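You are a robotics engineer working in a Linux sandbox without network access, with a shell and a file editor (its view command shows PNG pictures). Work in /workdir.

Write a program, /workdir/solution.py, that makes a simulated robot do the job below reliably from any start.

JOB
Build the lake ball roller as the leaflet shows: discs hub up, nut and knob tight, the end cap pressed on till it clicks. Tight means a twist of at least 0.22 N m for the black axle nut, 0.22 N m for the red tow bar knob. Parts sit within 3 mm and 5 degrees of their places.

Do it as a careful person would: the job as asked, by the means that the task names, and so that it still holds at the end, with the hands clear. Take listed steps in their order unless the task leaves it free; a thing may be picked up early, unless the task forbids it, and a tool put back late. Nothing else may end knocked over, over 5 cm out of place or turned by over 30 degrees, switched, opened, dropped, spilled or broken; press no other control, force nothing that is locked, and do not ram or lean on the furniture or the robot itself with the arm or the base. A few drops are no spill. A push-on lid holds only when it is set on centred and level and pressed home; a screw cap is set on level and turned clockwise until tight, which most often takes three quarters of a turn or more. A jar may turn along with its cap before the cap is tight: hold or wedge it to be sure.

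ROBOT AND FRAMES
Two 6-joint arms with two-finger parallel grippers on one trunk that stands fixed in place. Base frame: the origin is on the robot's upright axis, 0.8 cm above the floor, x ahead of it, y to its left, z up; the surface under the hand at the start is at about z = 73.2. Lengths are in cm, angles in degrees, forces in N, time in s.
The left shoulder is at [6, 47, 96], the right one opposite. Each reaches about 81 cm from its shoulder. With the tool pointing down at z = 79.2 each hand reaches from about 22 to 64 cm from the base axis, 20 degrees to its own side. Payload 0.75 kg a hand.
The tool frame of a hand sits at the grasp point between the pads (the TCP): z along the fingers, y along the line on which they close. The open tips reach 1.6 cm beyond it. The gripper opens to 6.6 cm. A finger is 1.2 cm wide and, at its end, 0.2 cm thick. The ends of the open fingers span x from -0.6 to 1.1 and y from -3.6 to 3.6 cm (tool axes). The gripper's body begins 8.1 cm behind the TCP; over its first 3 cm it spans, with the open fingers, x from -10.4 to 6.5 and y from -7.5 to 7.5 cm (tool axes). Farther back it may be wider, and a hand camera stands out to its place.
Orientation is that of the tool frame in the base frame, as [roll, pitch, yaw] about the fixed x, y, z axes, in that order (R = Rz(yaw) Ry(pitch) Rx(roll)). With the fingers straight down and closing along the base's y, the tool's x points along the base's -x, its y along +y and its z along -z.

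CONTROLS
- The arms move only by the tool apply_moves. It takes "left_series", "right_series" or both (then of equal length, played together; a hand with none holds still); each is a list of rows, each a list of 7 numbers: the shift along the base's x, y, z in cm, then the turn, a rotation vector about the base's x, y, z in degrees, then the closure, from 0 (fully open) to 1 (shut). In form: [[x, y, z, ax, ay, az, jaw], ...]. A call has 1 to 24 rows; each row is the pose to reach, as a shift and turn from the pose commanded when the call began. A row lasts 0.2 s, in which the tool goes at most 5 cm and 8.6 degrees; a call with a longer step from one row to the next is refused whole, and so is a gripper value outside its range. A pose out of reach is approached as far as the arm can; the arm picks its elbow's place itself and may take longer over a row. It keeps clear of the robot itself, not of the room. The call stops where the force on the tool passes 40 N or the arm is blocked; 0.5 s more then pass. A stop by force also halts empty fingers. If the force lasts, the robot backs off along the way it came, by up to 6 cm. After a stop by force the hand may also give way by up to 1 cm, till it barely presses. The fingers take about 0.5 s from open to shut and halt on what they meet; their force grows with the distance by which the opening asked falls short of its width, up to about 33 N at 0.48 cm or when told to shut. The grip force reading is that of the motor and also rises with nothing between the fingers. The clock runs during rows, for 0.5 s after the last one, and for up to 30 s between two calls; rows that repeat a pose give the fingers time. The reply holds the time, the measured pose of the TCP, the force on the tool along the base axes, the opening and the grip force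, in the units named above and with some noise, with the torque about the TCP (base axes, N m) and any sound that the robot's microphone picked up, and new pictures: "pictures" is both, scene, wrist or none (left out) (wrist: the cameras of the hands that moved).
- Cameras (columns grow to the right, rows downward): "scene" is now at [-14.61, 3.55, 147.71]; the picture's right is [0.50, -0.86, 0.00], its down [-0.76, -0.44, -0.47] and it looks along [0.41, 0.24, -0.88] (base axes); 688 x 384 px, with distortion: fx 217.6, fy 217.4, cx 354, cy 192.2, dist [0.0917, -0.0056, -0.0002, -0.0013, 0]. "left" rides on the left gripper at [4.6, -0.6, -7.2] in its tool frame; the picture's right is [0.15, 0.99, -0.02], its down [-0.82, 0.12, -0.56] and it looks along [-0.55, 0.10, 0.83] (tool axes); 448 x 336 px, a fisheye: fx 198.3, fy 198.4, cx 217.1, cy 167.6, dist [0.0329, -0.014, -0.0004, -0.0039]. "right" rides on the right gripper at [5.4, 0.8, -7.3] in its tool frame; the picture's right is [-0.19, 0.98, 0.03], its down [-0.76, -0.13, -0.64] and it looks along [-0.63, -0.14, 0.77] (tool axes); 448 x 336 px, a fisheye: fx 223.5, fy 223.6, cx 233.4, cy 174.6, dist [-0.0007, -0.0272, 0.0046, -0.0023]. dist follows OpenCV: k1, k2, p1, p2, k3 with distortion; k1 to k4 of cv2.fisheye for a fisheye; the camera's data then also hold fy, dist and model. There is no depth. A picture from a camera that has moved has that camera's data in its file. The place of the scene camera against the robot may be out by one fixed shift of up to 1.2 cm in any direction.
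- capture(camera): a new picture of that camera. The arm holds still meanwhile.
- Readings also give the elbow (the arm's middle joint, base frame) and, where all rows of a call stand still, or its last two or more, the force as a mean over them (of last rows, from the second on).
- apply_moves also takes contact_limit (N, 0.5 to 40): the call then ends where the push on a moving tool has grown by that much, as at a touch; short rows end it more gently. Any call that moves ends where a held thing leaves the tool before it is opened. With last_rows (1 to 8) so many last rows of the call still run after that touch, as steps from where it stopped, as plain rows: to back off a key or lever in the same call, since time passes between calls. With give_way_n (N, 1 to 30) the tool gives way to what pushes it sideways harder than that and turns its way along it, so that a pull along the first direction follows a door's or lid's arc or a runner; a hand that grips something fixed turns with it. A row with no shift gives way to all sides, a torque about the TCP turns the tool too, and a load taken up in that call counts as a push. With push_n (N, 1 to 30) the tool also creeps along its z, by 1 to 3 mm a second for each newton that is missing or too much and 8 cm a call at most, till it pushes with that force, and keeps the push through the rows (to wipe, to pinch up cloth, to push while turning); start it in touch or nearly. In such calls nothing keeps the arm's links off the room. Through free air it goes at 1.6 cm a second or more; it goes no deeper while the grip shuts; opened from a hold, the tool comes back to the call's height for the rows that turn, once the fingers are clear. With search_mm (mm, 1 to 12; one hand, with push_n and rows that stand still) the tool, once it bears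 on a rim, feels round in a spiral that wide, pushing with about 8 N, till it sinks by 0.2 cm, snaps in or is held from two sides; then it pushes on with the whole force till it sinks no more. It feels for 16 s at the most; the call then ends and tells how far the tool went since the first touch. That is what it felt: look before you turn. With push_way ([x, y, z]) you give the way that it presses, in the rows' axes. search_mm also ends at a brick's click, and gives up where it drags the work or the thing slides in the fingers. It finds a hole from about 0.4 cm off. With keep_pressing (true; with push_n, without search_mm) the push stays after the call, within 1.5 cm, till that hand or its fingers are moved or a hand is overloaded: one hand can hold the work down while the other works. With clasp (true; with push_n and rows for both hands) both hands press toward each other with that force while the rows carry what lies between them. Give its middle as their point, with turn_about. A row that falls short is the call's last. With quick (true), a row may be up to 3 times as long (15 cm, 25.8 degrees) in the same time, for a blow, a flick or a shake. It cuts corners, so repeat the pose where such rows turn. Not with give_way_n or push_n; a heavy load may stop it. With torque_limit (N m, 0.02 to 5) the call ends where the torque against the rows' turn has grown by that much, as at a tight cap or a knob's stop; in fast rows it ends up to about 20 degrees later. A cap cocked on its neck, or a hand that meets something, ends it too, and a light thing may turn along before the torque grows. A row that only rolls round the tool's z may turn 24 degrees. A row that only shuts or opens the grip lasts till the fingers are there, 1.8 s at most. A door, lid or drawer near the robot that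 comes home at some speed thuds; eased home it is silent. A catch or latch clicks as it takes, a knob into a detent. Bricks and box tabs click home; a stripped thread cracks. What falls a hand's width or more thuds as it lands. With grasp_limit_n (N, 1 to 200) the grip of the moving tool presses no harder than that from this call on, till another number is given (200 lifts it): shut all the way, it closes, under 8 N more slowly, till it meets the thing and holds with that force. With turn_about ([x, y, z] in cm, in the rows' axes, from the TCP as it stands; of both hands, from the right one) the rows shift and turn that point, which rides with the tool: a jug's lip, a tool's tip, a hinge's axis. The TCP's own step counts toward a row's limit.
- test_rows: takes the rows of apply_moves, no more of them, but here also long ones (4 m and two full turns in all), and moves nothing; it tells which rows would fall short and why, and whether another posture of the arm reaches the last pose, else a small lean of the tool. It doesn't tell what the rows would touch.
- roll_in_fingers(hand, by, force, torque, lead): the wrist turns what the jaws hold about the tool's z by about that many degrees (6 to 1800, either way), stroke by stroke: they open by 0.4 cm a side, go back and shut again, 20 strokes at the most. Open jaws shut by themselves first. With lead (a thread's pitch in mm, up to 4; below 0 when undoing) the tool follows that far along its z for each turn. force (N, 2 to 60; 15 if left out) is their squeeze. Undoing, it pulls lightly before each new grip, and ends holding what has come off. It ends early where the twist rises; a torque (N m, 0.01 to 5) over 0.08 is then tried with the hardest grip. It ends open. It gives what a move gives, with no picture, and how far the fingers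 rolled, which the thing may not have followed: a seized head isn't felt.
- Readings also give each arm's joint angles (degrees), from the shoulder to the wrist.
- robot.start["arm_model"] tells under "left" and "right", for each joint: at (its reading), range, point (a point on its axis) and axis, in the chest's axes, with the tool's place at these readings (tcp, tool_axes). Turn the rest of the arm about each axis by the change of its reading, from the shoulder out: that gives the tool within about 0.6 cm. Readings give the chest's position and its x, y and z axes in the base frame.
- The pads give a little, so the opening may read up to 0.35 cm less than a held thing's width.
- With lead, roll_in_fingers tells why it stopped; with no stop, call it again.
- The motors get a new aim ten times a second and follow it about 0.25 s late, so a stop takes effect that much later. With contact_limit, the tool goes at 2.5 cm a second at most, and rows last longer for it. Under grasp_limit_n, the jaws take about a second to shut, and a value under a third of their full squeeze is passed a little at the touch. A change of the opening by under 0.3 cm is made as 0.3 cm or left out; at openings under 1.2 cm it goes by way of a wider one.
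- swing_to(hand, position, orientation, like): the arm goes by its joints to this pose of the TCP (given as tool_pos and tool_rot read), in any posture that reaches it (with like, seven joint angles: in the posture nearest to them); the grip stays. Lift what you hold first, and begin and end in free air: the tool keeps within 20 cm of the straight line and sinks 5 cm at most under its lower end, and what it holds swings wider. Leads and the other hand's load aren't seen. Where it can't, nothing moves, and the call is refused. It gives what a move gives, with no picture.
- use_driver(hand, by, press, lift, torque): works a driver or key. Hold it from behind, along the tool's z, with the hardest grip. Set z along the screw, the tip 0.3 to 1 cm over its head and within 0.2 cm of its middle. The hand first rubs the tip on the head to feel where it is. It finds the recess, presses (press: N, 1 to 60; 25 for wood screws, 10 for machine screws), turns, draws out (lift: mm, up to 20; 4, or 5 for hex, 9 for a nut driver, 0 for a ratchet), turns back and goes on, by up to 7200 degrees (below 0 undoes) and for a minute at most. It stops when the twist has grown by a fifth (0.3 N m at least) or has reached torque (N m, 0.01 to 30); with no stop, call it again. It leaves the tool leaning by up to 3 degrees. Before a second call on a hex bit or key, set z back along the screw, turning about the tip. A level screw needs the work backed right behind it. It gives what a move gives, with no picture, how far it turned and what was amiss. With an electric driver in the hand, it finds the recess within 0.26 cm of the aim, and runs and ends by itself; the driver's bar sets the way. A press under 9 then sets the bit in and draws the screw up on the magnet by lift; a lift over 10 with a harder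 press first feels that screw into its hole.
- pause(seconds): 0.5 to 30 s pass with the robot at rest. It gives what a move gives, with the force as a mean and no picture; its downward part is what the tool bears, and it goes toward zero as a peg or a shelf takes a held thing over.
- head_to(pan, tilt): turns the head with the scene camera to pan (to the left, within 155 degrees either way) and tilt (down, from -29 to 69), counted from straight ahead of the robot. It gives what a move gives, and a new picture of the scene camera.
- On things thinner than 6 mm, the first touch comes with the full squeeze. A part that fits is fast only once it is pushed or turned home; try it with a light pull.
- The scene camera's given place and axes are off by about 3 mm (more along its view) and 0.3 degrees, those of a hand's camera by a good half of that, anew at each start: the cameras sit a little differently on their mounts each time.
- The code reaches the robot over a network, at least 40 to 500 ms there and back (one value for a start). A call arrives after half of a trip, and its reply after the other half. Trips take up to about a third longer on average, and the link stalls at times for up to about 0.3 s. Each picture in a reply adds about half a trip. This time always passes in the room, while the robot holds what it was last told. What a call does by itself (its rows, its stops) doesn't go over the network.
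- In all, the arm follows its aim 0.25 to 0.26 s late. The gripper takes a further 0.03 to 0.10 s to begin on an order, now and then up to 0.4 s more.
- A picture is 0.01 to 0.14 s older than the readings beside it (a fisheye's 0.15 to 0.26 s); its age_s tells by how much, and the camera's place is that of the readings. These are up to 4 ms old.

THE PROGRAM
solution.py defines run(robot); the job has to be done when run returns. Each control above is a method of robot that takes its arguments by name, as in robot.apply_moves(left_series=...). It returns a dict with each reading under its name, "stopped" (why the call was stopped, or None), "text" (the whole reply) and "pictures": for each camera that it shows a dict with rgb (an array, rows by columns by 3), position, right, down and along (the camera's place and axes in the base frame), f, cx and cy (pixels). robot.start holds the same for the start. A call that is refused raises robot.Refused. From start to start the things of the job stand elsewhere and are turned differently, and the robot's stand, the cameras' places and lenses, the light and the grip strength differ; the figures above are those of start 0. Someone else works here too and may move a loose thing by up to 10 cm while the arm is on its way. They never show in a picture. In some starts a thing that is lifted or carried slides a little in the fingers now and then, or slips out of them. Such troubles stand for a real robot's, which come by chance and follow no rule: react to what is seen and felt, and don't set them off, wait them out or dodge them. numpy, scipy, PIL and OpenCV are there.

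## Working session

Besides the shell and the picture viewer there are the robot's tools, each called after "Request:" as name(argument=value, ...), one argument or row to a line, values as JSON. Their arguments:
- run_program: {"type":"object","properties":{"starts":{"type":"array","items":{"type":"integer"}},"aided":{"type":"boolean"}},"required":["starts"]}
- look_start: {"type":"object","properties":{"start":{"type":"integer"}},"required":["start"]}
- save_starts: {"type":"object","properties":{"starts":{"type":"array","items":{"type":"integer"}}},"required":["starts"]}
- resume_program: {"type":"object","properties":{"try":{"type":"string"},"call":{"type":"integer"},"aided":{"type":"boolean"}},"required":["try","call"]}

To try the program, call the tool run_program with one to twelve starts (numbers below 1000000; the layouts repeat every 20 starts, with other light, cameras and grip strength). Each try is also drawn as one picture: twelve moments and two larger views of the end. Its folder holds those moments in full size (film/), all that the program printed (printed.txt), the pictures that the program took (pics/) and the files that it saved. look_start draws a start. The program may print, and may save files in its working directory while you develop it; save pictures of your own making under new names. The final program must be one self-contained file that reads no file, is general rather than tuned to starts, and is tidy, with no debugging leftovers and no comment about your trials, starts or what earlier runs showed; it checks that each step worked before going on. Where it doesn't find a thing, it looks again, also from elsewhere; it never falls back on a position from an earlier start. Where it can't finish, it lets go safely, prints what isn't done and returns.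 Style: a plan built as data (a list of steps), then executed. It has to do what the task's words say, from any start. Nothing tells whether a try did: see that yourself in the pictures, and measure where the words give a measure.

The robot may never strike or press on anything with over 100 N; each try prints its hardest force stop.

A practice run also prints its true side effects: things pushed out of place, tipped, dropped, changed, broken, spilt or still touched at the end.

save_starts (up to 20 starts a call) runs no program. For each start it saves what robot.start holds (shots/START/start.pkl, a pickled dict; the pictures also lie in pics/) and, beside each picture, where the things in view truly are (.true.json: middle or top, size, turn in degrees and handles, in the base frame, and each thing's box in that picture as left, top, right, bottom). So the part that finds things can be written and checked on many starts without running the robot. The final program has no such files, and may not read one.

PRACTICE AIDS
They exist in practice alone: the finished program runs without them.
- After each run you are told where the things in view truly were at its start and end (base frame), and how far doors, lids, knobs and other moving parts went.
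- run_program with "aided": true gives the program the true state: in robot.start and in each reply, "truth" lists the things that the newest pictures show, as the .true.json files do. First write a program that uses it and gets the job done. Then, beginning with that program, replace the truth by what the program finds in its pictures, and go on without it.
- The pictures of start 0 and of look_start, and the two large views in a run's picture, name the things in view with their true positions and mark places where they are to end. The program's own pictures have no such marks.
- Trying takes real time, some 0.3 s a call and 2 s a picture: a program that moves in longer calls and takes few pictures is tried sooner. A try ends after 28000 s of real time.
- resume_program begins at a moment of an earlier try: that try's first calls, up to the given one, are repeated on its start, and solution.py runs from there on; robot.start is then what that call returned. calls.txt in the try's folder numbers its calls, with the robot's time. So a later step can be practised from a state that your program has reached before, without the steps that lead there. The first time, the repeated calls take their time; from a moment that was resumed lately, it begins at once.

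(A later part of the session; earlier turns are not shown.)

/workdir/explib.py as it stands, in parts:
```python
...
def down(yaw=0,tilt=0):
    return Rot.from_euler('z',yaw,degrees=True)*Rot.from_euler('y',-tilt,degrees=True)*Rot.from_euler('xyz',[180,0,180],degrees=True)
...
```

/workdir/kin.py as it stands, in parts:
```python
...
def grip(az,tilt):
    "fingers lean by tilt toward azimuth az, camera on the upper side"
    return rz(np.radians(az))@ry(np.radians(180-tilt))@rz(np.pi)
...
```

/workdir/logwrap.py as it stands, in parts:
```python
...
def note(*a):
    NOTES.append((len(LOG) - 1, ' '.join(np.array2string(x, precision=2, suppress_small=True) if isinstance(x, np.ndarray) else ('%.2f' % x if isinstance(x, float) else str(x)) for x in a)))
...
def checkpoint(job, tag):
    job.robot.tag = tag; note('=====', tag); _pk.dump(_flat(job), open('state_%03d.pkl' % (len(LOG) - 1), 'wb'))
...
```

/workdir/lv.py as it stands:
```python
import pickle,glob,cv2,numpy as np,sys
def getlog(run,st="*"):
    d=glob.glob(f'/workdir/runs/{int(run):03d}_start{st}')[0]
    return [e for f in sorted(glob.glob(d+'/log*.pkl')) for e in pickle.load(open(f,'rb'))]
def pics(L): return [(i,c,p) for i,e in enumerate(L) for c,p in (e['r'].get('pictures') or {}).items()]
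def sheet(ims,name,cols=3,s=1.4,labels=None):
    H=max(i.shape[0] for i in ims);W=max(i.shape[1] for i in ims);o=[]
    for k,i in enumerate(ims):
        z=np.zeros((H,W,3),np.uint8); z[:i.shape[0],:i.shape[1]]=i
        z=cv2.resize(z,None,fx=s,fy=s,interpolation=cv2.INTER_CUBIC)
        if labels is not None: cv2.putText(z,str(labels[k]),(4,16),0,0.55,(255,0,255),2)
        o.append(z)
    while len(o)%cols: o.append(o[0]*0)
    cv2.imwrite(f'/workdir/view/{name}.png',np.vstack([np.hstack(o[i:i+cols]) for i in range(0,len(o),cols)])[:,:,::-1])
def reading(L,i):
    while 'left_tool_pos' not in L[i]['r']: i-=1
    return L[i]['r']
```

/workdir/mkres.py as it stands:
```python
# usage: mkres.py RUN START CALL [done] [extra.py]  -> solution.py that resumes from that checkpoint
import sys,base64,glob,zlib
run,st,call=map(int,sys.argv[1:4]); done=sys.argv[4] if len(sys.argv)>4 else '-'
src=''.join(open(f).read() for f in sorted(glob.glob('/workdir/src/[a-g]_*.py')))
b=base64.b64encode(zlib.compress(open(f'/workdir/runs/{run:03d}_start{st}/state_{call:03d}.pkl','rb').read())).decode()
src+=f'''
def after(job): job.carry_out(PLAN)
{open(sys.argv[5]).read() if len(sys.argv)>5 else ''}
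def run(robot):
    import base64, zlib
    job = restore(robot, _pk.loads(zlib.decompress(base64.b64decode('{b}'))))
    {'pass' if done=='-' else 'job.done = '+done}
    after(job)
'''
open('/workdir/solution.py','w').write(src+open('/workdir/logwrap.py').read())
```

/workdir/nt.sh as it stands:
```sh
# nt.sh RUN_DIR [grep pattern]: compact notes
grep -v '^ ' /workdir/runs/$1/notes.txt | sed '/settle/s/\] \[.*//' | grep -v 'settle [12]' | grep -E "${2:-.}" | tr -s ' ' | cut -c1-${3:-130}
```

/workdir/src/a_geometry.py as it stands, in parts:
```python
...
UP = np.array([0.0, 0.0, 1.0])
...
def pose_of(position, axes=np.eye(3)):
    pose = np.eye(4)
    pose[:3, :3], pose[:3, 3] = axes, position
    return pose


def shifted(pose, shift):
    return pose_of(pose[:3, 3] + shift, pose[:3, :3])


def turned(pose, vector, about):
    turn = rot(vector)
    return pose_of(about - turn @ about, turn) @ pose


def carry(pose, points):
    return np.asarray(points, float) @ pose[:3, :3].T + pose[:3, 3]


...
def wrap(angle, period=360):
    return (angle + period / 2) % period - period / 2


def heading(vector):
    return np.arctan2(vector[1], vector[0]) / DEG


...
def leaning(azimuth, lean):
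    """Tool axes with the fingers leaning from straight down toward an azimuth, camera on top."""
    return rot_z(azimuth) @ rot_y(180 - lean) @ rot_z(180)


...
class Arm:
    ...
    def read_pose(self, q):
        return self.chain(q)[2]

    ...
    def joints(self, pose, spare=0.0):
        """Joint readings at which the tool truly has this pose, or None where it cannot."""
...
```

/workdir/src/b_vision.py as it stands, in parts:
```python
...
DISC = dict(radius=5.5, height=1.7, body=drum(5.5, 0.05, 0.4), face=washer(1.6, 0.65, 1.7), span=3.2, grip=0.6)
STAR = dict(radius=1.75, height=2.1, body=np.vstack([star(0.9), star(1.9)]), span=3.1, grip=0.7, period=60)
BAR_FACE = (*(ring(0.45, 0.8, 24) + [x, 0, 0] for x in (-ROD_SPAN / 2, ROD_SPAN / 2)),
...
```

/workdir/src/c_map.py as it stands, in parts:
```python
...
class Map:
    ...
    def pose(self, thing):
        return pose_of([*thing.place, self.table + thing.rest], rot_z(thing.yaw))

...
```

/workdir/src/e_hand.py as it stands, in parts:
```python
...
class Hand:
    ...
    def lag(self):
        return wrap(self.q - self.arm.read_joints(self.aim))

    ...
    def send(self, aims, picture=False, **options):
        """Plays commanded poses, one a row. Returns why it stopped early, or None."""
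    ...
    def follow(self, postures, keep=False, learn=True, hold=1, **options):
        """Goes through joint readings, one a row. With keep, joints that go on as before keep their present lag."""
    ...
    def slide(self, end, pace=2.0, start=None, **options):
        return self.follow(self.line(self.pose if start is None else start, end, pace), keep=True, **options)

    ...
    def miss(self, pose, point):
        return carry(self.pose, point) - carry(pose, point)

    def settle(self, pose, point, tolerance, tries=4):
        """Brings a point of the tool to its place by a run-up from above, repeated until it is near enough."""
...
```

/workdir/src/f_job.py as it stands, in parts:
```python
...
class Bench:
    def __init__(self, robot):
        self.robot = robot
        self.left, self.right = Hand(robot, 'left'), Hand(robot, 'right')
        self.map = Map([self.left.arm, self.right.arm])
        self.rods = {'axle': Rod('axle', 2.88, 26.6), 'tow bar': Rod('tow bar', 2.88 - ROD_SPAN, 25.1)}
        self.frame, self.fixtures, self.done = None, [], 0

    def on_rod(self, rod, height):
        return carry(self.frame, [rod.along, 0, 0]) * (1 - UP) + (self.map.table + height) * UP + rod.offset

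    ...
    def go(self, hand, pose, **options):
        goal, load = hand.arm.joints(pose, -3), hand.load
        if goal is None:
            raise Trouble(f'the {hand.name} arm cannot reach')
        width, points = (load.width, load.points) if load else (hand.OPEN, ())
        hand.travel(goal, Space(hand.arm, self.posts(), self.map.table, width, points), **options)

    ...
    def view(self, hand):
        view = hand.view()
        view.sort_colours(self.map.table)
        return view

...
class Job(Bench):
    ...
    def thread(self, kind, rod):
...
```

View /workdir/view/a.png

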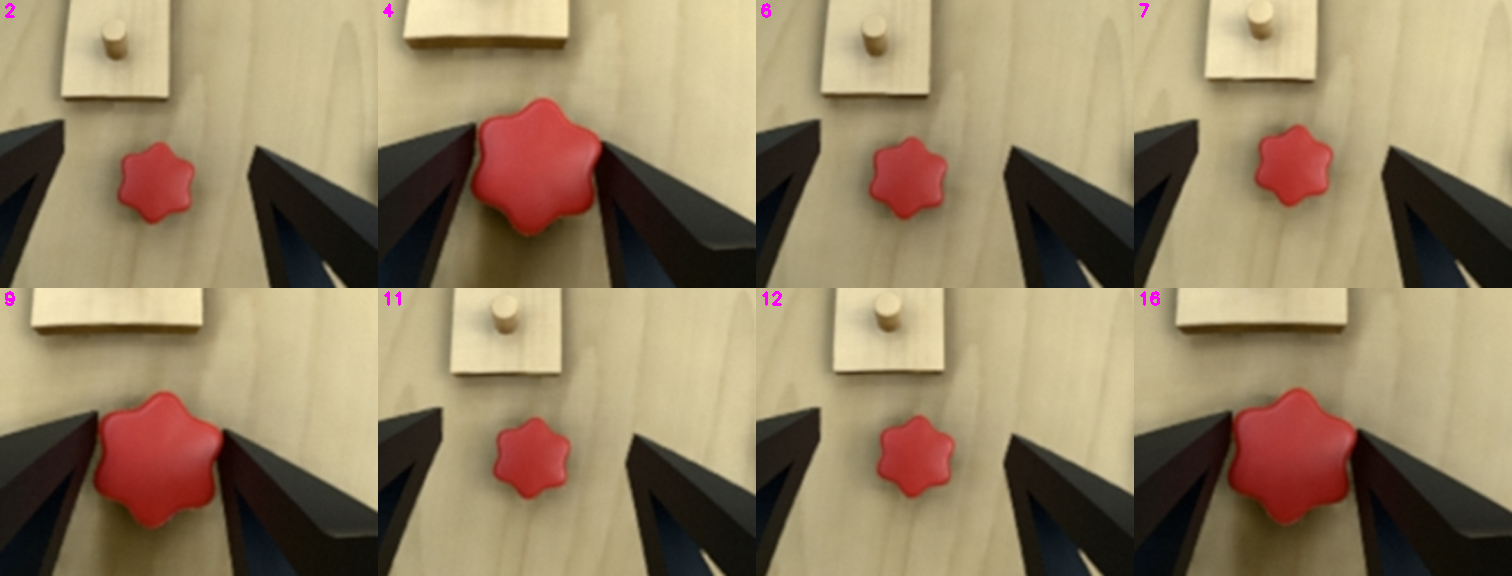

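```bash
cd /workdir && sed -i 's/span=3.1, grip=0.7, period=60/span=3.45, grip=0.7, period=60/' src/b_vision.py && python3 mkres.py 13 0 93 - exp.py; python3 -c "import solution"
```

```text
(no output)
```

Request:
resume_program(
  try="013_start0",
  call=326,
  aided=true,
)

```text
start 0: the program ran to its end; ended at 1069 s after 41 calls; force stops 0; side effects: none; picture: runs/015_start0/film.png
truly, at the start (base frame, cm): white bush middle [32.1, 7.5, 73.8], turned -108.0 degrees; orange disc middle [60.6, 11.9, 74.0], turned -178.0 degrees; black spacer middle [46.5, 15.7, 74.5], turned 45.0 degrees; green disc middle [42.6, 46.4, 74.0], turned 113.0 degrees; black spacer middle [32.2, -23.7, 74.5], turned -16.0 degrees; green disc middle [67.6, 66.0, 74.0], turned -74.0 degrees; black spacer middle [47.9, 28.0, 74.5], turned -131.0 degrees; green disc middle [47.9, 66.4, 74.0], turned 120.0 degrees; black spacer middle [60.9, -7.1, 74.5], turned 88.0 degrees; orange disc middle [59.9, 49.7, 74.0], turned -176.0 degrees; white bush middle [41.2, -8.2, 73.8], turned -14.0 degrees; grey sleeve middle [48.2, -1.9, 79.0], turned -124.0 degrees; yellow rope bobbin middle [40.3, -13.4, 74.4], turned -43.0 degrees; grey sleeve middle [47.2, -7.4, 79.0], turned 139.0 degrees; side bar middle [38.9, 19.6, 75.2], turned -66.0 degrees; black axle nut middle [32.1, 2.7, 74.2], turned 33.0 degrees
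truly, at the end (base frame, cm): orange disc middle [54.5, 29.6, 76.0], turned 180.0 degrees; green disc middle [54.6, 29.6, 80.3], turned 52.0 degrees; green disc middle [54.5, 29.7, 89.0], turned -107.0 degrees; black spacer middle [54.5, 29.5, 82.5], turned -134.0 degrees; green disc middle [54.5, 29.5, 84.6], turned 47.0 degrees; orange disc middle [54.5, 29.6, 93.3], turned -117.0 degrees; grey sleeve middle [53.4, 20.6, 78.8], turned -16.0 degrees; yellow rope bobbin middle [53.4, 20.5, 84.7], turned 10.0 degrees; grey sleeve middle [53.5, 20.4, 90.7], turned 167.0 degrees; side bar middle [53.9, 25.1, 96.1], turned 84.0 degrees; black axle nut middle [54.5, 29.6, 98.3], turned -141.0 degrees; red tow bar knob middle [55.0, 22.3, 98.0], turned -162.0 degrees; blue end cap middle [28.0, 2.4, 74.0], turned -4.0 degrees; bar rest middle [37.5, 22.1, 74.0], turned -107.0 degrees
```

```bash
cd /workdir && sh nt.sh 015_start0 . 200; cat > t1.py <<'E'
from dev import *
L=getlog(15,0)
P={i:p['rgb'][30:230,100:340] for i,c,p in pics(L) if c!='scene'}
print(list(P))
k=list(P); k=[k[i] for i in (3,4,5,6,-10,-8,-2,-1)]
sheet([P[i] for i in k],'a',cols=4,s=1.6,labels=k)
E
rm -f view/a.png; OMP_NUM_THREADS=1 python3 t1.py
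```

```text
0 pick left red tow bar knob [45.95 4.09] [ 73.45 267.39 35. ]
2 inspect red tow bar knob [45.91 4.12 73.01] 1.00
3 down [ 0.02 -0.04 0.08]
4 grip 3.44
4 inspect red tow bar knob [46.26 4.08 72.95] 0.89
5 approach [48.7 0. 1.24]
8 regard [-0.04 0.01 -0.07] 1.00 0.00
10 settle 0 [-0.15 -0.06 0.06
13 settle 3 [-0.02 -0.04 0.09
14 sink 24.90 [ 0.11 0.11 -0.17] [ 1.1 -1. 6.2] ([53.5, 20.8, 99.0], 150.0, 2, {}) []
15 sink 24.50 [0.17 0.09 0.23] [ 3.1 -2. 8.9] ([53.5, 20.8, 99.0], 150.0, 2, {}) []
16 sink 24.10 [0.24 0.02 0.61] [ 3.3 -3.5 13.6] ([53.6, 20.7, 99.0], 150.0, 1, {}) []
18 left ([55.0, 22.3, 98.0], -162.0, 90, {}) []
18 ===== knob
18 pick left black axle nut [32.09 2.61] [ 75.75 -176.84 35. ]
20 inspect black axle nut [32.13 2.62 72.97] 0.93
21 down [ 0.01 -0.15 0.15]
22 grip 3.42
22 inspect black axle nut [32.18 2.14 72.88] 0.80
23 approach [43.26 10. 1.39]
25 regard [-0.01 -0.01 -0.09] 0.78 0.00
27 settle 0 [-0.07 -0.05 -0.07
30 settle 3 [ 0.02 -0.01 0.11
31 sink 26.40 [0. 0.16 0.01] [ 1.1 -0.3 3.9] ([54.4, 29.9, 100.8], -140.0, 2, {}) []
32 sink 26.00 [ 0.09 -0.01 0.02] [ 1.1 -0.7 3.6] ([54.5, 29.7, 100.4], -140.0, 1, {}) []
33 sink 25.60 [ 0.08 -0. 0.15] [ 1.4 -1.4 4. ] ([54.4, 29.7, 100.1], -140.0, 1, {}) []
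34 sink 25.20 [ 0.09 -0.02 -0.13] [0.3 0.9 1.2] ([54.4, 29.7, 99.4], -140.0, 1, {}) []
35 sink 24.80 [ 0.07 -0.04 0.08] [2.3 0.2 3.2] ([54.4, 29.6, 99.2], -140.0, 1, {}) []
36 sink 24.40 [ 0.06 -0.04 0.21] [ 6.6 -2.1 5. ] ([54.4, 29.6, 98.9], -140.0, 1, {}) []
37 sink 24.00 [ 0.04 -0.03 0.19] [ 8.2 -3.1 5.5] ([54.4, 29.6, 98.5], -140.0, 1, {}) []
38 sink 23.60 [ 0.11 -0.06 0.31] [-0.8 -0.2 7.9] ([54.5, 29.6, 98.3], -141.0, 0, {}) []
39 sink 23.20 [ 0.16 -0.07 0.68] [-2.2 -2.8 16.7] ([54.5, 29.6, 98.3], -141.0, 0, {}) []
41 left ([54.5, 29.6, 98.3], -141.0, 0, {}) []
41 ===== nut
[0, 2, 4, 8, 14, 15, 16, 18, 20, 22, 25, 31, 32, 33, 34, 35, 36, 37, 38, 39, 41]
```

View /workdir/view/a.png

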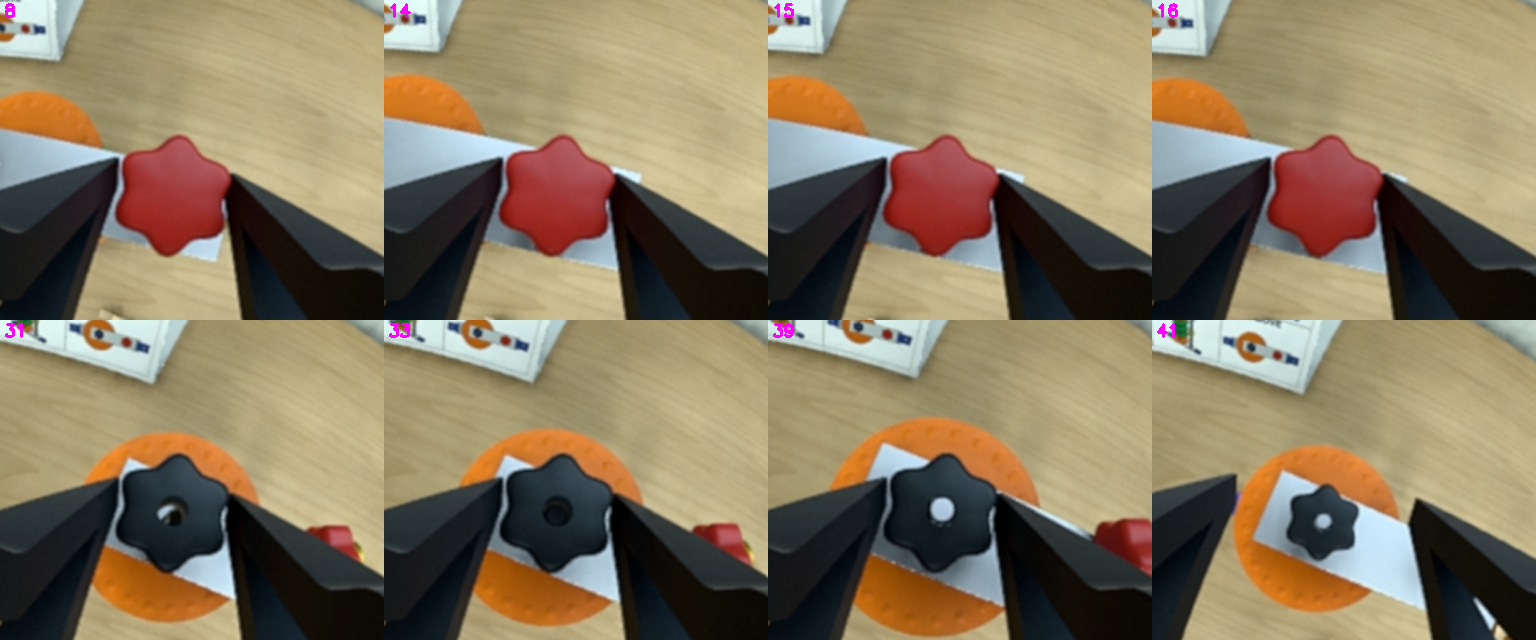

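```bash
cd /workdir
sed -i "s/2.88 - ROD_SPAN, 25.1/2.88 - ROD_SPAN, 24.8/" src/f_job.py
cat > explib2.py <<'E'
def tr(hand, name):
    t = [t for t in hand.reply.get('truth', []) if name in t['name']]
    return t and (t[0]['centre'], t[0]['yaw'], t[0]['tilt'], {k: v for k, v in t[0].items() if k not in ('name', 'centre', 'yaw', 'tilt', 'size', 'foot_top_z')} or '')
def extra(hand): return [l for l in hand.reply['text'].split('\n') if not l.startswith(('left_', 'right_', 'chest', 'head', 'time', 'left joints'))]
def ft(hand): return np.r_[hand.reply['left_force'], hand.reply['left_moment']]
E
cat explib2.py - > exp.py <<'E'
def after(job):
    hand = job.left; rod = job.rods['axle']
    def at(h, az): return pose_of(job.on_rod(rod, h), leaning(az, 0)) @ pose_of([-0.3, -0.28, -1.6])
    az0 = heading(job.on_rod(rod, 0) - hand.arm.shoulder) + 180
    job.go(hand, at(29, az0 + 90))
    h = 24.6
    hand.slide(at(h, az0 + 90), 1.0)
    hand.settle(at(h, az0 + 90), np.zeros(3), 0.1)
    for stroke in range(4):
        hand.grip(0, picture=True)
        note('grip', hand.width, tr(hand, 'nut'), ft(hand))
        for k in range(4):
            base = hand.aim; c = carry(base, [0.3, 0.28, 0])
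            hand.send([turned(base, -a * UP, c) for a in (8, 16, 24, 32, 40, 45, 45)], picture=True)
            note('turn', heading(hand.pose[:, 0]), tr(hand, 'nut'), ft(hand), extra(hand))
        hand.grip(4.6)
        base = hand.aim; c = carry(base, [0.3, 0.28, 0])
        hand.send([turned(base, a * UP, c) for a in np.arange(7.5, 181, 7.5)], picture=True)
        note('back', tr(hand, 'nut'), ft(hand), extra(hand))
    checkpoint(job, 'x')
E
python3 mkres.py 15 0 41 - exp.py; python3 -c "import solution"
```

```text
(no output)
```

Request:
resume_program(
  try="015_start0",
  call=367,
  aided=true,
)

```text
start 0: the program ran to its end; ended at 1162 s after 38 calls; force stops 0; side effects: none; picture: runs/016_start0/film.png
truly, at the start (base frame, cm): white bush middle [32.1, 7.5, 73.8], turned -108.0 degrees; orange disc middle [60.6, 11.9, 74.0], turned -178.0 degrees; black spacer middle [46.5, 15.7, 74.5], turned 45.0 degrees; green disc middle [42.6, 46.4, 74.0], turned 113.0 degrees; black spacer middle [32.2, -23.7, 74.5], turned -16.0 degrees; green disc middle [67.6, 66.0, 74.0], turned -74.0 degrees; black spacer middle [47.9, 28.0, 74.5], turned -131.0 degrees; green disc middle [47.9, 66.4, 74.0], turned 120.0 degrees; black spacer middle [60.9, -7.1, 74.5], turned 88.0 degrees; orange disc middle [59.9, 49.7, 74.0], turned -176.0 degrees; white bush middle [41.2, -8.2, 73.8], turned -14.0 degrees; grey sleeve middle [48.2, -1.9, 79.0], turned -124.0 degrees; yellow rope bobbin middle [40.3, -13.4, 74.4], turned -43.0 degrees; grey sleeve middle [47.2, -7.4, 79.0], turned 139.0 degrees; side bar middle [38.9, 19.6, 75.2], turned -66.0 degrees; black axle nut middle [32.1, 2.7, 74.2], turned 33.0 degrees
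truly, at the end (base frame, cm): orange disc middle [54.5, 29.6, 76.0], turned 180.0 degrees; green disc middle [54.6, 29.6, 80.3], turned 52.0 degrees; green disc middle [54.5, 29.7, 89.0], turned -107.0 degrees; black spacer middle [54.5, 29.5, 82.5], turned -134.0 degrees; green disc middle [54.5, 29.5, 84.6], turned 47.0 degrees; orange disc middle [54.5, 29.6, 93.3], turned -117.0 degrees; grey sleeve middle [53.4, 20.6, 78.8], turned -16.0 degrees; yellow rope bobbin middle [53.4, 20.5, 84.7], turned 10.0 degrees; grey sleeve middle [53.5, 20.4, 90.7], turned 167.0 degrees; side bar middle [53.9, 25.1, 96.1], turned 84.0 degrees; black axle nut middle [54.5, 29.6, 98.0], turned -109.0 degrees; red tow bar knob middle [55.0, 22.3, 98.0], turned -162.0 degrees; blue end cap middle [28.0, 2.4, 74.0], turned -4.0 degrees; bar rest middle [37.5, 22.1, 74.0], turned -107.0 degrees; leaflet middle [83.6, 56.7, 86.4], turned -95.0 degrees; peg block middle [48.4, -5.1, 74.8], turned -86.0 degrees
```

```bash
cd /workdir && sh nt.sh 016_start0 . 200
```

```text
4 settle 0 [0.02 0.15 0.01
7 grip 3.40 ([54.5, 29.6, 98.3], -135.0, 0, '') [-8.8 2.6 -0.2 -0.03 -0.3 0. ]
8 turn -154.00 ([54.5, 29.6, 98.2], -178.0, 0, '') [-19.9 6.9 -13.8 0.12 -0.29 0.05] []
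9 turn 161.36 ([54.5, 29.6, 98.2], 139.0, 0, '') [-18. 7.1 -15.7 -0.04 -0.4 0.11] []
10 turn 116.54 ([54.5, 29.6, 98.2], 96.0, 0, '') [-20. 7.6 -15.1 0.06 -0.57 0.08] []
11 turn 71.15 ([54.5, 29.6, 98.2], 54.0, 0, '') [23.2 -7.7 3.2 -0.01 0.07 0.01] []
14 back ([54.5, 29.6, 98.2], 54.0, 0, '') [14. -4.7 2.1 0.01 0.15 -0.03] []
15 grip 2.98 ([54.5, 29.6, 98.2], 69.0, 0, '') [ 6.4 -4.3 5.6 0.09 0.47 -0.02]
16 turn -153.99 ([54.5, 29.6, 98.2], 26.0, 0, '') [-25.7 7.7 -14.5 0.05 -0.47 0.11] []
17 turn 161.47 ([54.5, 29.6, 98.2], -18.0, 0, '') [-24. 8.5 -16.4 0.05 -0.47 0.1 ] []
18 turn 116.23 ([54.5, 29.6, 98.2], -64.0, 0, '') [ 2.7 -0.6 -5.9 0.05 -0.02 0.06] []
19 turn 71.45 ([54.5, 29.6, 98.1], -109.0, 0, '') [ 0.5 0.6 -8.7 -0.22 -0.67 0.04] []
22 back ([54.5, 29.6, 98.1], -109.0, 0, '') [16.3 -4.6 3.3 0.02 0.26 -0.04] []
23 grip 2.95 ([54.5, 29.6, 98.1], -109.0, 0, '') [-3.9 1.4 0.5 -0.28 -0.11 -0.04]
24 turn -153.90 ([54.5, 29.6, 98.1], -154.0, 0, '') [-18.5 8. -14.2 0.13 -0.45 0.06] []
25 turn 161.26 ([54.5, 29.6, 98.1], 162.0, 0, '') [-17. 5.9 -16.2 0.16 -0.65 0.15] []
26 turn 115.92 ([54.5, 29.6, 98.1], 117.0, 0, '') [-14.8 4.8 -15.9 -0.12 -0.84 0.01] []
27 turn 70.45 ([54.5, 29.6, 98.1], 71.0, 0, '') [ 23.8 -10.4 3. 0.08 0.13 0.01] []
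30 back ([54.5, 29.6, 98.1], 71.0, 0, '') [10.8 -3.5 -0.1 -0.03 -0.01 -0.01] []
31 grip 2.95 ([54.5, 29.6, 98.1], 70.0, 0, '') [ 8.9 -3. 4.4 0.19 0.53 -0.03]
32 turn -153.82 ([54.5, 29.6, 98.1], 26.0, 0, '') [-16.3 5.9 -14.3 0.2 -0.42 0.08] []
33 turn 161.64 ([54.5, 29.6, 98.0], -18.0, 0, '') [-14.5 5.2 -15.8 0.15 -0.69 0.1 ] []
34 turn 116.13 ([54.5, 29.6, 98.0], -63.0, 0, '') [ 4.6 -1.8 -6.6 0.02 -0.53 0.07] []
35 turn 70.74 ([54.5, 29.6, 98.0], -109.0, 0, '') [11.7 -6.2 -1. -0.03 -0.1 0.03] []
38 back ([54.5, 29.6, 98.0], -109.0, 0, '') [16.7 -5.4 3.7 0.04 0.24 -0.01] []
38 ===== x
```

```bash
cd /workdir
cat explib2.py - > exp.py <<'E'
def after(job):
    hand = job.left; rod = job.rods['axle']
    def at(h, az): return pose_of(job.on_rod(rod, h), leaning(az, 0)) @ pose_of([-0.15, -0.28, -1.6])
    az0 = heading(job.on_rod(rod, 0) - hand.arm.shoulder) + 180
    h = 24.3
    def arc(a, b, step): return [hand.arm.joints(at(h, az)) for az in np.linspace(a, b, 1 + int(abs(a - b) / step))]
    hand.slide(at(h, az0 + 90), 1.0)
    for stroke in range(10):
        hand.grip(0)
        stopped = hand.follow(arc(az0 + 90, az0 - 90, 7.5), learn=False, torque_limit=0.25, picture=True)
        hand.view()
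        note('turn', hand.width, heading(hand.pose[:, 0]), tr(hand, 'nut'), ft(hand), extra(hand))
        if stopped: break
        hand.grip(4.6)
        h -= 0.06
        hand.follow(arc(az0 - 90, az0 + 90, 8))
    checkpoint(job, 'tight')
    az = heading(hand.pose[:, 0])
    for k in range(24):
        hand.follow(arc(az, az - 3, 1.4), learn=False, picture=True, hold=3); az -= 3
        note('more', hand.width, wrap(az), heading(hand.pose[:, 0]), tr(hand, 'nut'), ft(hand), extra(hand))
E
python3 mkres.py 16 0 38 - exp.py; python3 -c "import solution"
```

```text
(no output)
```

Request:
resume_program(
  try="016_start0",
  call=405,
  aided=true,
)

```text
start 0: the program ran to its end; ended at 1307 s after 58 calls; force stops 0; side effects: lr nut is still touched; picture: runs/017_start0/film.png
truly, at the start (base frame, cm): white bush middle [32.1, 7.5, 73.8], turned -108.0 degrees; orange disc middle [60.6, 11.9, 74.0], turned -178.0 degrees; black spacer middle [46.5, 15.7, 74.5], turned 45.0 degrees; green disc middle [42.6, 46.4, 74.0], turned 113.0 degrees; black spacer middle [32.2, -23.7, 74.5], turned -16.0 degrees; green disc middle [67.6, 66.0, 74.0], turned -74.0 degrees; black spacer middle [47.9, 28.0, 74.5], turned -131.0 degrees; green disc middle [47.9, 66.4, 74.0], turned 120.0 degrees; black spacer middle [60.9, -7.1, 74.5], turned 88.0 degrees; orange disc middle [59.9, 49.7, 74.0], turned -176.0 degrees; white bush middle [41.2, -8.2, 73.8], turned -14.0 degrees; grey sleeve middle [48.2, -1.9, 79.0], turned -124.0 degrees; yellow rope bobbin middle [40.3, -13.4, 74.4], turned -43.0 degrees; grey sleeve middle [47.2, -7.4, 79.0], turned 139.0 degrees; side bar middle [38.9, 19.6, 75.2], turned -66.0 degrees; black axle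 nut middle [32.1, 2.7, 74.2], turned 33.0 degrees
truly, at the end (base frame, cm): orange disc middle [54.5, 29.6, 76.0], turned 180.0 degrees; green disc middle [54.6, 29.6, 80.3], turned 52.0 degrees; green disc middle [54.5, 29.7, 89.0], turned -107.0 degrees; black spacer middle [54.5, 29.5, 82.5], turned -134.0 degrees; green disc middle [54.5, 29.5, 84.6], turned 47.0 degrees; orange disc middle [54.5, 29.6, 93.3], turned -117.0 degrees; grey sleeve middle [53.4, 20.6, 78.8], turned -16.0 degrees; yellow rope bobbin middle [53.4, 20.5, 84.7], turned 10.0 degrees; grey sleeve middle [53.5, 20.4, 90.7], turned 167.0 degrees; side bar middle [53.9, 25.1, 96.1], turned 84.0 degrees; black axle nut middle [54.5, 29.6, 97.7], turned -26.0 degrees; red tow bar knob middle [55.0, 22.3, 98.0], turned -162.0 degrees; blue end cap middle [28.0, 2.4, 74.0], turned -4.0 degrees; bar rest middle [37.5, 22.1, 74.0], turned -107.0 degrees; leaflet middle [83.6, 56.7, 86.4], turned -95.0 degrees; peg block middle [48.4, -5.1, 74.8], turned -86.0 degrees
```

```bash
cd /workdir && sh nt.sh 017_start0 . 260
```

```text
4 turn 2.95 70.07 ([54.5, 29.6, 98.0], 70.0, 0, '') [24. -9.9 1.9 0.11 -0.15 0.02] []
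10 turn 2.95 70.08 ([54.5, 29.6, 97.9], -109.0, 0, '') [ 27.7 -11.8 3.2 0.33 0.35 0. ] []
16 turn 3.31 69.97 ([54.5, 29.6, 97.8], 85.0, 0, '') [ 31.1 -11.2 3.1 0.25 0.39 0.01] []
22 turn 2.95 69.66 ([54.5, 29.6, 97.8], -110.0, 0, '') [ 20.6 -10.5 -2.6 -0.07 -0.04 0.02] []
28 turn 2.95 69.97 ([54.5, 29.6, 97.7], 71.0, 0, '') [23.6 -9.8 0.4 -0.01 0.09 0.04] []
33 STOP stopped in row 6 (left hand): the torque grew by the amount asked; the commanded pose is now the measured one
34 turn 2.95 -135.60 ([54.5, 29.6, 97.7], 45.0, 0, '') [-4.1 2.5 -1.1 0.02 -0.16 -0.08] []
34 ===== tight
35 more 2.95 -138.60 -137.20 ([54.5, 29.6, 97.7], 44.0, 0, '') [-12.4 7.1 -22.9 0.01 -0.25 0.09] []
36 more 2.95 -141.60 -140.40 ([54.5, 29.6, 97.7], 41.0, 0, '') [ 1.4 3.9 -16.4 0.16 0.21 0.03] []
37 more 2.95 -144.60 -143.50 ([54.5, 29.6, 97.7], 37.0, 0, '') [11.6 -0.1 -8.1 0.23 0.24 0.04] []
38 more 2.95 -147.60 -146.00 ([54.5, 29.6, 97.7], 35.0, 0, '') [ 6.5 0.7 -9.7 0.19 0.27 0.03] []
39 more 2.95 -150.60 -149.11 ([54.5, 29.6, 97.7], 32.0, 0, '') [ -0.8 2.5 -14.2 0.21 -0.21 0.12] []
40 more 2.95 -153.60 -152.01 ([54.5, 29.6, 97.7], 29.0, 0, '') [ 1.9 2.3 -16.3 0.22 0.05 0.09] []
41 more 2.95 -156.60 -155.41 ([54.5, 29.6, 97.7], 25.0, 0, '') [ 2.3 2.4 -16. 0.37 0.14 0.09] []
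42 more 2.95 -159.60 -158.22 ([54.5, 29.6, 97.7], 23.0, 0, '') [ 8.5 -0.7 -13.2 0.33 0.07 0.06] []
43 more 2.95 -162.60 -161.12 ([54.5, 29.6, 97.7], 20.0, 0, '') [ 7.7 0. -14.2 0.37 0.11 0.06] []
44 more 2.95 -165.60 -164.03 ([54.5, 29.6, 97.7], 17.0, 0, '') [ 14.3 -2.8 -11.4 0.35 0.12 0.09] []
45 more 2.95 -168.60 -167.13 ([54.5, 29.6, 97.7], 14.0, 0, '') [ 9.7 0.5 -12.6 0.4 0.09 0.07] []
46 more 2.95 -171.60 -170.33 ([54.5, 29.6, 97.7], 11.0, 0, '') [23.6 -5. -4.3 0.16 0.21 0.03] []
47 more 2.95 -174.60 -173.44 ([54.5, 29.6, 97.7], 7.0, 0, '') [13.7 -2.3 -9.2 0.37 0.07 0.07] []
48 more 2.95 -177.60 -176.34 ([54.5, 29.6, 97.7], 4.0, 0, '') [ 8.6 -1.5 -14.5 0.17 -0.11 0.06] []
49 more 2.95 179.40 -179.04 ([54.5, 29.6, 97.7], 2.0, 0, '') [ 2.1 0.8 -19.8 0.16 -0.3 0.04] []
50 more 2.95 176.40 177.85 ([54.5, 29.6, 97.7], -1.0, 0, '') [ 16.7 -3.8 -14.7 0.28 0.01 0.07] []
51 more 2.95 173.40 174.45 ([54.5, 29.6, 97.7], -5.0, 0, '') [ 16.9 -4.5 -13.4 0.28 0.02 0.06] []
52 more 2.95 170.40 171.65 ([54.5, 29.6, 97.7], -8.0, 0, '') [ 16.3 -3.2 -13.5 0.28 0. 0.09] []
53 more 2.95 167.40 168.64 ([54.5, 29.6, 97.7], -11.0, 0, '') [22.2 -6.3 -9.9 0.24 0.03 0.07] []
54 more 2.95 164.40 165.44 ([54.5, 29.6, 97.7], -14.0, 0, '') [ 10.9 -2.7 -13.6 0.14 -0.56 0.08] []
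55 more 2.95 161.40 162.34 ([54.5, 29.6, 97.7], -17.0, 0, '') [ 16.2 -2.8 -12.6 0.22 -0.24 0.08] []
56 more 2.95 158.40 159.24 ([54.5, 29.6, 97.7], -20.0, 0, '') [27.6 -7.1 -7.4 0.27 -0.16 0.06] []
57 more 2.95 155.40 156.83 ([54.5, 29.6, 97.7], -23.0, 0, '') [30.4 -7.6 -3.2 0.05 0.16 0.06] []
58 more 2.95 152.40 153.33 ([54.5, 29.6, 97.7], -26.0, 0, '') [19.8 -4.7 -9. 0.05 -0.45 0.08] []
```

```bash
cd /workdir
cat explib2.py - > exp.py <<'E'
def after(job):
    hand = job.left; rod = job.rods['axle']
    lean = -22
    def at(h, az): return pose_of(job.on_rod(rod, h), leaning(az, lean)) @ pose_of([-0.3, -0.28, -1.0])
    az0 = heading(hand.pose[:, 0])
    az0 += 60 * round(wrap(heading(job.on_rod(rod, 0) - hand.arm.shoulder) + 180 - az0) / 60)
    h = 23.45 + 1.5
    def arc(a, b, step): return [hand.arm.joints(at(h, az)) for az in np.linspace(a, b, 2 + int(abs(a - b) / step))[1:]]
    def tw(): return -np.dot(hand.reply['left_moment'], hand.arm.read_pose(hand.q)[:3, 2])
    def yaw(): return heading(hand.pose[:, 1]) + 90
    hand.grip(4.6)
    hand.slide(shifted(hand.pose, 4 * UP))
    job.go(hand, at(29, az0 + 60))
    hand.slide(at(h, az0 + 60), 1.0)
    tight = False
    for stroke in range(10):
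        hand.grip(0)
        az = az0 + 60
        while az > az0 - 59 and not tight:
            hand.follow(arc(az, az - 10, 3), learn=False, hold=2, picture=True); az -= 10
            note('turn', hand.width, wrap(az), wrap(yaw()), tr(hand, 'nut')[:2], ft(hand), tw(), hand.miss(at(h, az), np.array([.3, .28, 1])), extra(hand))
            tight = tw() > 0.25
        if tight: break
        hand.grip(4.6)
        hand.follow(arc(az0 - 60, az0 + 60, 8))
    checkpoint(job, 'tight')
    for k in range(20):
        hand.follow(arc(az, az - 3, 1.4), learn=False, picture=True, hold=3); az -= 3
        note('more', hand.width, wrap(az), wrap(yaw()), tr(hand, 'nut')[:2], ft(hand), tw(), hand.lag[3:], extra(hand))
E
python3 mkres.py 17 0 34 - exp.py; python3 -c "import solution"
```

```text
(no output)
```

Request:
resume_program(
  try="017_start0",
  call=439,
  aided=true,
)

```text
start 0: the program ran to its end; ended at 1454 s after 93 calls; force stops 0; side effects: lr nut is still touched; picture: runs/018_start0/film.png
truly, at the start (base frame, cm): white bush middle [32.1, 7.5, 73.8], turned -108.0 degrees; orange disc middle [60.6, 11.9, 74.0], turned -178.0 degrees; black spacer middle [46.5, 15.7, 74.5], turned 45.0 degrees; green disc middle [42.6, 46.4, 74.0], turned 113.0 degrees; black spacer middle [32.2, -23.7, 74.5], turned -16.0 degrees; green disc middle [67.6, 66.0, 74.0], turned -74.0 degrees; black spacer middle [47.9, 28.0, 74.5], turned -131.0 degrees; green disc middle [47.9, 66.4, 74.0], turned 120.0 degrees; black spacer middle [60.9, -7.1, 74.5], turned 88.0 degrees; orange disc middle [59.9, 49.7, 74.0], turned -176.0 degrees; white bush middle [41.2, -8.2, 73.8], turned -14.0 degrees; grey sleeve middle [48.2, -1.9, 79.0],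 turned -124.0 degrees; yellow rope bobbin middle [40.3, -13.4, 74.4], turned -43.0 degrees; grey sleeve middle [47.2, -7.4, 79.0], turned 139.0 degrees; side bar middle [38.9, 19.6, 75.2], turned -66.0 degrees; black axle nut middle [32.1, 2.7, 74.2], turned 33.0 degrees
truly, at the end (base frame, cm): orange disc middle [54.5, 29.6, 76.0], turned 180.0 degrees; green disc middle [54.6, 29.6, 80.3], turned 52.0 degrees; green disc middle [54.5, 29.7, 89.0], turned -107.0 degrees; black spacer middle [54.5, 29.5, 82.5], turned -134.0 degrees; green disc middle [54.5, 29.5, 84.6], turned 47.0 degrees; orange disc middle [54.5, 29.6, 93.3], turned -117.0 degrees; grey sleeve middle [53.4, 20.6, 78.8], turned -16.0 degrees; yellow rope bobbin middle [53.4, 20.5, 84.7], turned 10.0 degrees; grey sleeve middle [53.5, 20.4, 90.7], turned 167.0 degrees; side bar middle [53.9, 25.1, 96.1], turned 84.0 degrees; black axle nut middle [54.5, 29.6, 97.5], turned 178.0 degrees; red tow bar knob middle [54.9, 22.3, 98.0], turned -162.0 degrees; blue end cap middle [28.0, 2.4, 74.0], turned -4.0 degrees; bar rest middle [37.5, 22.1, 74.0], turned -107.0 degrees; leaflet middle [83.6, 56.7, 86.4], turned -95.0 degrees
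```

```bash
cd /workdir && sh nt.sh 018_start0 turn 200 | sed 's/54.5, 29.6, //' | awk 'NR%3==0'; sh nt.sh 018_start0 . 200 | sed 's/54.5, 29.6, //' | tail -25
```

```text
8 turn 2.95 -165.60 -165.80 ([97.7], 15.0) [ 8.7 -3.4 0.7 0.74 0.46 0.13] -0.18 [-0.17 0.46 0.34] []
11 turn 2.95 164.40 164.24 ([97.7], -15.0) [10.8 -3.1 -1.5 0.64 -0.05 0.08] -0.16 [0.11 0.53 0.33] []
14 turn 2.95 134.40 134.68 ([97.7], -45.0) [-0.6 -0.5 -7.1 0.38 -0.45 0.07] -0.18 [0.34 0.48 0.32] []
17 turn 2.95 104.40 104.95 ([97.7], -74.0) [-0.7 -1. -8.5 0.32 -0.56 0.24] -0.04 [0.5 0.27 0.32] []
23 turn 2.95 -165.60 -165.52 ([97.6], -106.0) [ 6.2 -2. -1.5 0.66 0.23 0.09] -0.18 [0.02 0.51 0.77] []
26 turn 2.95 164.40 164.50 ([97.6], -136.0) [14.5 -3.6 -0.4 0.42 -0.04 0.04] -0.13 [0.29 0.48 0.75] []
29 turn 2.95 134.40 134.64 ([97.6], -165.0) [-0.9 0.3 -0.1 0.23 -0.5 0.14] -0.09 [0.47 0.32 0.71] []
32 turn 2.95 104.40 105.26 ([97.6], 165.0) [ 2.3 -2.4 0.7 0.14 -0.36 0.21] 0.03 [0.57 0.11 0.72] []
38 turn 2.95 -165.60 -165.26 ([97.6], 135.0) [10.9 -2.5 0.8 0.36 0.6 0.1 ] -0.08 [-0.03 0.51 0.55] []
41 turn 2.95 164.40 164.35 ([97.6], 105.0) [16.6 -3.3 -1.9 0.39 0.1 0.04] -0.10 [0.23 0.5 0.53] []
44 turn 2.95 134.40 134.44 ([97.6], 75.0) [-4. 1.3 -0.4 0.2 -0.58 0.12] -0.12 [0.45 0.35 0.53] []
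47 turn 2.95 104.40 104.45 ([97.6], 45.0) [-1.4 -1.8 -1.1 0.01 -0.79 0.18] -0.15 [0.55 0.14 0.51] []
53 turn 2.95 -165.60 -165.16 ([97.6], 15.0) [ 8.9 -3.2 0. 0.43 0.52 0.14] -0.06 [-0.06 0.5 0.31] []
56 turn 2.95 164.40 164.17 ([97.5], -16.0) [15.6 -3.8 -2.1 0.62 0.23 0.02] -0.18 [0.2 0.52 0.3 ] []
59 turn 2.95 134.40 134.44 ([97.5], -45.0) [-4. 1. 0. 0.28 -0.63 0.1 ] -0.18 [0.43 0.37 0.3 ] []
62 turn 2.95 104.40 104.87 ([97.5], -75.0) [ 0.1 -0.9 -1.8 -0.03 -0.65 0.19] -0.08 [0.53 0.15 0.26] []
68 turn 2.95 -165.60 -165.61 ([97.5], -106.0) [10.3 -2.8 -3.6 0.48 0.35 0.01] -0.19 [0.01 0.5 0.16] []
71 turn 2.95 164.40 164.20 ([97.5], -136.0) [13.8 -3.7 -3.2 0.64 -0.03 0.18] -0.07 [0.29 0.49 0.15] []
70 turn 2.95 174.40 174.75 ([97.5], -125.0) [12.7 -2.9 -2.1 0.4 -0.03 0.05] -0.10 [0.2 0.51 0.15] []
71 turn 2.95 164.40 164.20 ([97.5], -136.0) [13.8 -3.7 -3.2 0.64 -0.03 0.18] -0.07 [0.29 0.49 0.15] []
72 turn 2.95 154.40 155.21 ([97.5], -144.0) [18.2 -4.8 -4. 0.35 -0.05 0.24] 0.09 [0.34 0.45 0.16] []
73 turn 2.95 144.40 145.97 ([97.5], -152.0) [-4.3 2. -2. 0.2 -0.49 0.51] 0.28 [0.39 0.42 0.15] []
73 ===== tight
74 more 2.97 141.40 143.07 ([97.5], -155.0) [-3.3 1.9 -1.9 0.06 -0.35 0.46] 0.31 [1.43 1.2 0.72] []
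75 more 2.97 138.40 140.43 ([97.5], -158.0) [-1.6 1.5 -2.5 0.05 -0.19 0.52] 0.41 [1.34 1.2 1.22] []
76 more 2.98 135.40 137.01 ([97.5], -161.0) [-6.8 1.7 -2.7 0.16 -0.38 0.49] 0.29 [1.05 2.02 1.1 ] []
77 more 2.98 132.40 134.10 ([97.5], -163.0) [-4.9 1. -3.3 0.16 -0.37 0.57] 0.36 [1.31 2.07 1.14] []
78 more 3.00 129.40 131.35 ([97.5], -166.0) [-2.9 -0.2 -3.1 0.11 -0.19 0.52] 0.39 [1.18 2.39 1.62] []
79 more 3.00 126.40 129.07 ([97.5], -168.0) [ 0.3 -0.8 -1.7 0.03 -0.1 0.66] 0.56 [1.16 1.53 2.28] []
80 more 3.01 123.40 125.85 ([97.5], -171.0) [ 0.1 -0.6 -3.2 0.13 -0.25 0.7 ] 0.52 [1.31 1.74 2.05] []
81 more 3.01 120.40 122.84 ([97.5], -174.0) [-1.2 -1.4 -2.8 0.14 -0.24 0.7 ] 0.52 [1.19 2.08 2.28] []
82 more 3.01 117.40 120.70 ([97.5], -176.0) [ 2.1 -3. -3.6 0.09 -0.08 0.74] 0.63 [1.01 1.47 3.19] []
83 more 3.06 114.40 116.97 ([97.5], -179.0) [-1.6 -1.7 -3.4 0.09 -0.33 0.72] 0.52 [0.93 2.49 2.77] []
84 more 3.10 111.40 113.65 ([97.5], -180.0) [-2. -1.6 -3.6 0.03 -0.41 0.72] 0.49 [0.81 2.25 2.41] []
85 more 3.15 108.40 110.83 ([97.5], 180.0) [-2.9 -0.7 -3.6 0.07 -0.45 0.69] 0.45 [0.61 2.61 2.82] []
86 more 3.19 105.40 107.88 ([97.5], 179.0) [-2.8 -0.9 -5.1 0.07 -0.65 0.71] 0.38 [0.82 2.23 2.66] []
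87 more 3.24 102.40 104.44 ([97.5], 179.0) [-3.7 -0.3 -4.2 0.07 -0.42 0.68] 0.45 [0.63 2.74 2.41] []
88 more 3.25 99.40 101.62 ([97.5], 178.0) [-5.6 2.4 -2.9 0.09 -0.45 0.65] 0.41 [0.42 2.69 2.67] []
89 more 3.29 96.40 98.54 ([97.5], 178.0) [-5.9 2.9 -1.3 0.09 -0.48 0.57] 0.32 [0.35 2.55 2.51] []
90 more 3.30 93.40 95.68 ([97.5], 178.0) [-4.7 2.4 -1.3 0.08 -0.35 0.59] 0.40 [-0.04 2.44 2.76] []
91 more 3.30 90.40 92.58 ([97.5], 178.0) [-6.8 3.5 -1.9 0.05 -0.39 0.64] 0.43 [0.18 2.65 2.58] []
92 more 1.95 87.40 89.05 ([97.5], 178.0) [-8.7 11.7 -1.1 0.02 -0.25 0.13] 0.02 [-0.82 3.41 1.41] []
93 more 1.69 84.40 86.25 ([97.5], 178.0) [-7.3 13. 0.9 0.15 -0.3 0.16] 0.04 [-1.34 3.36 1.53] []
```

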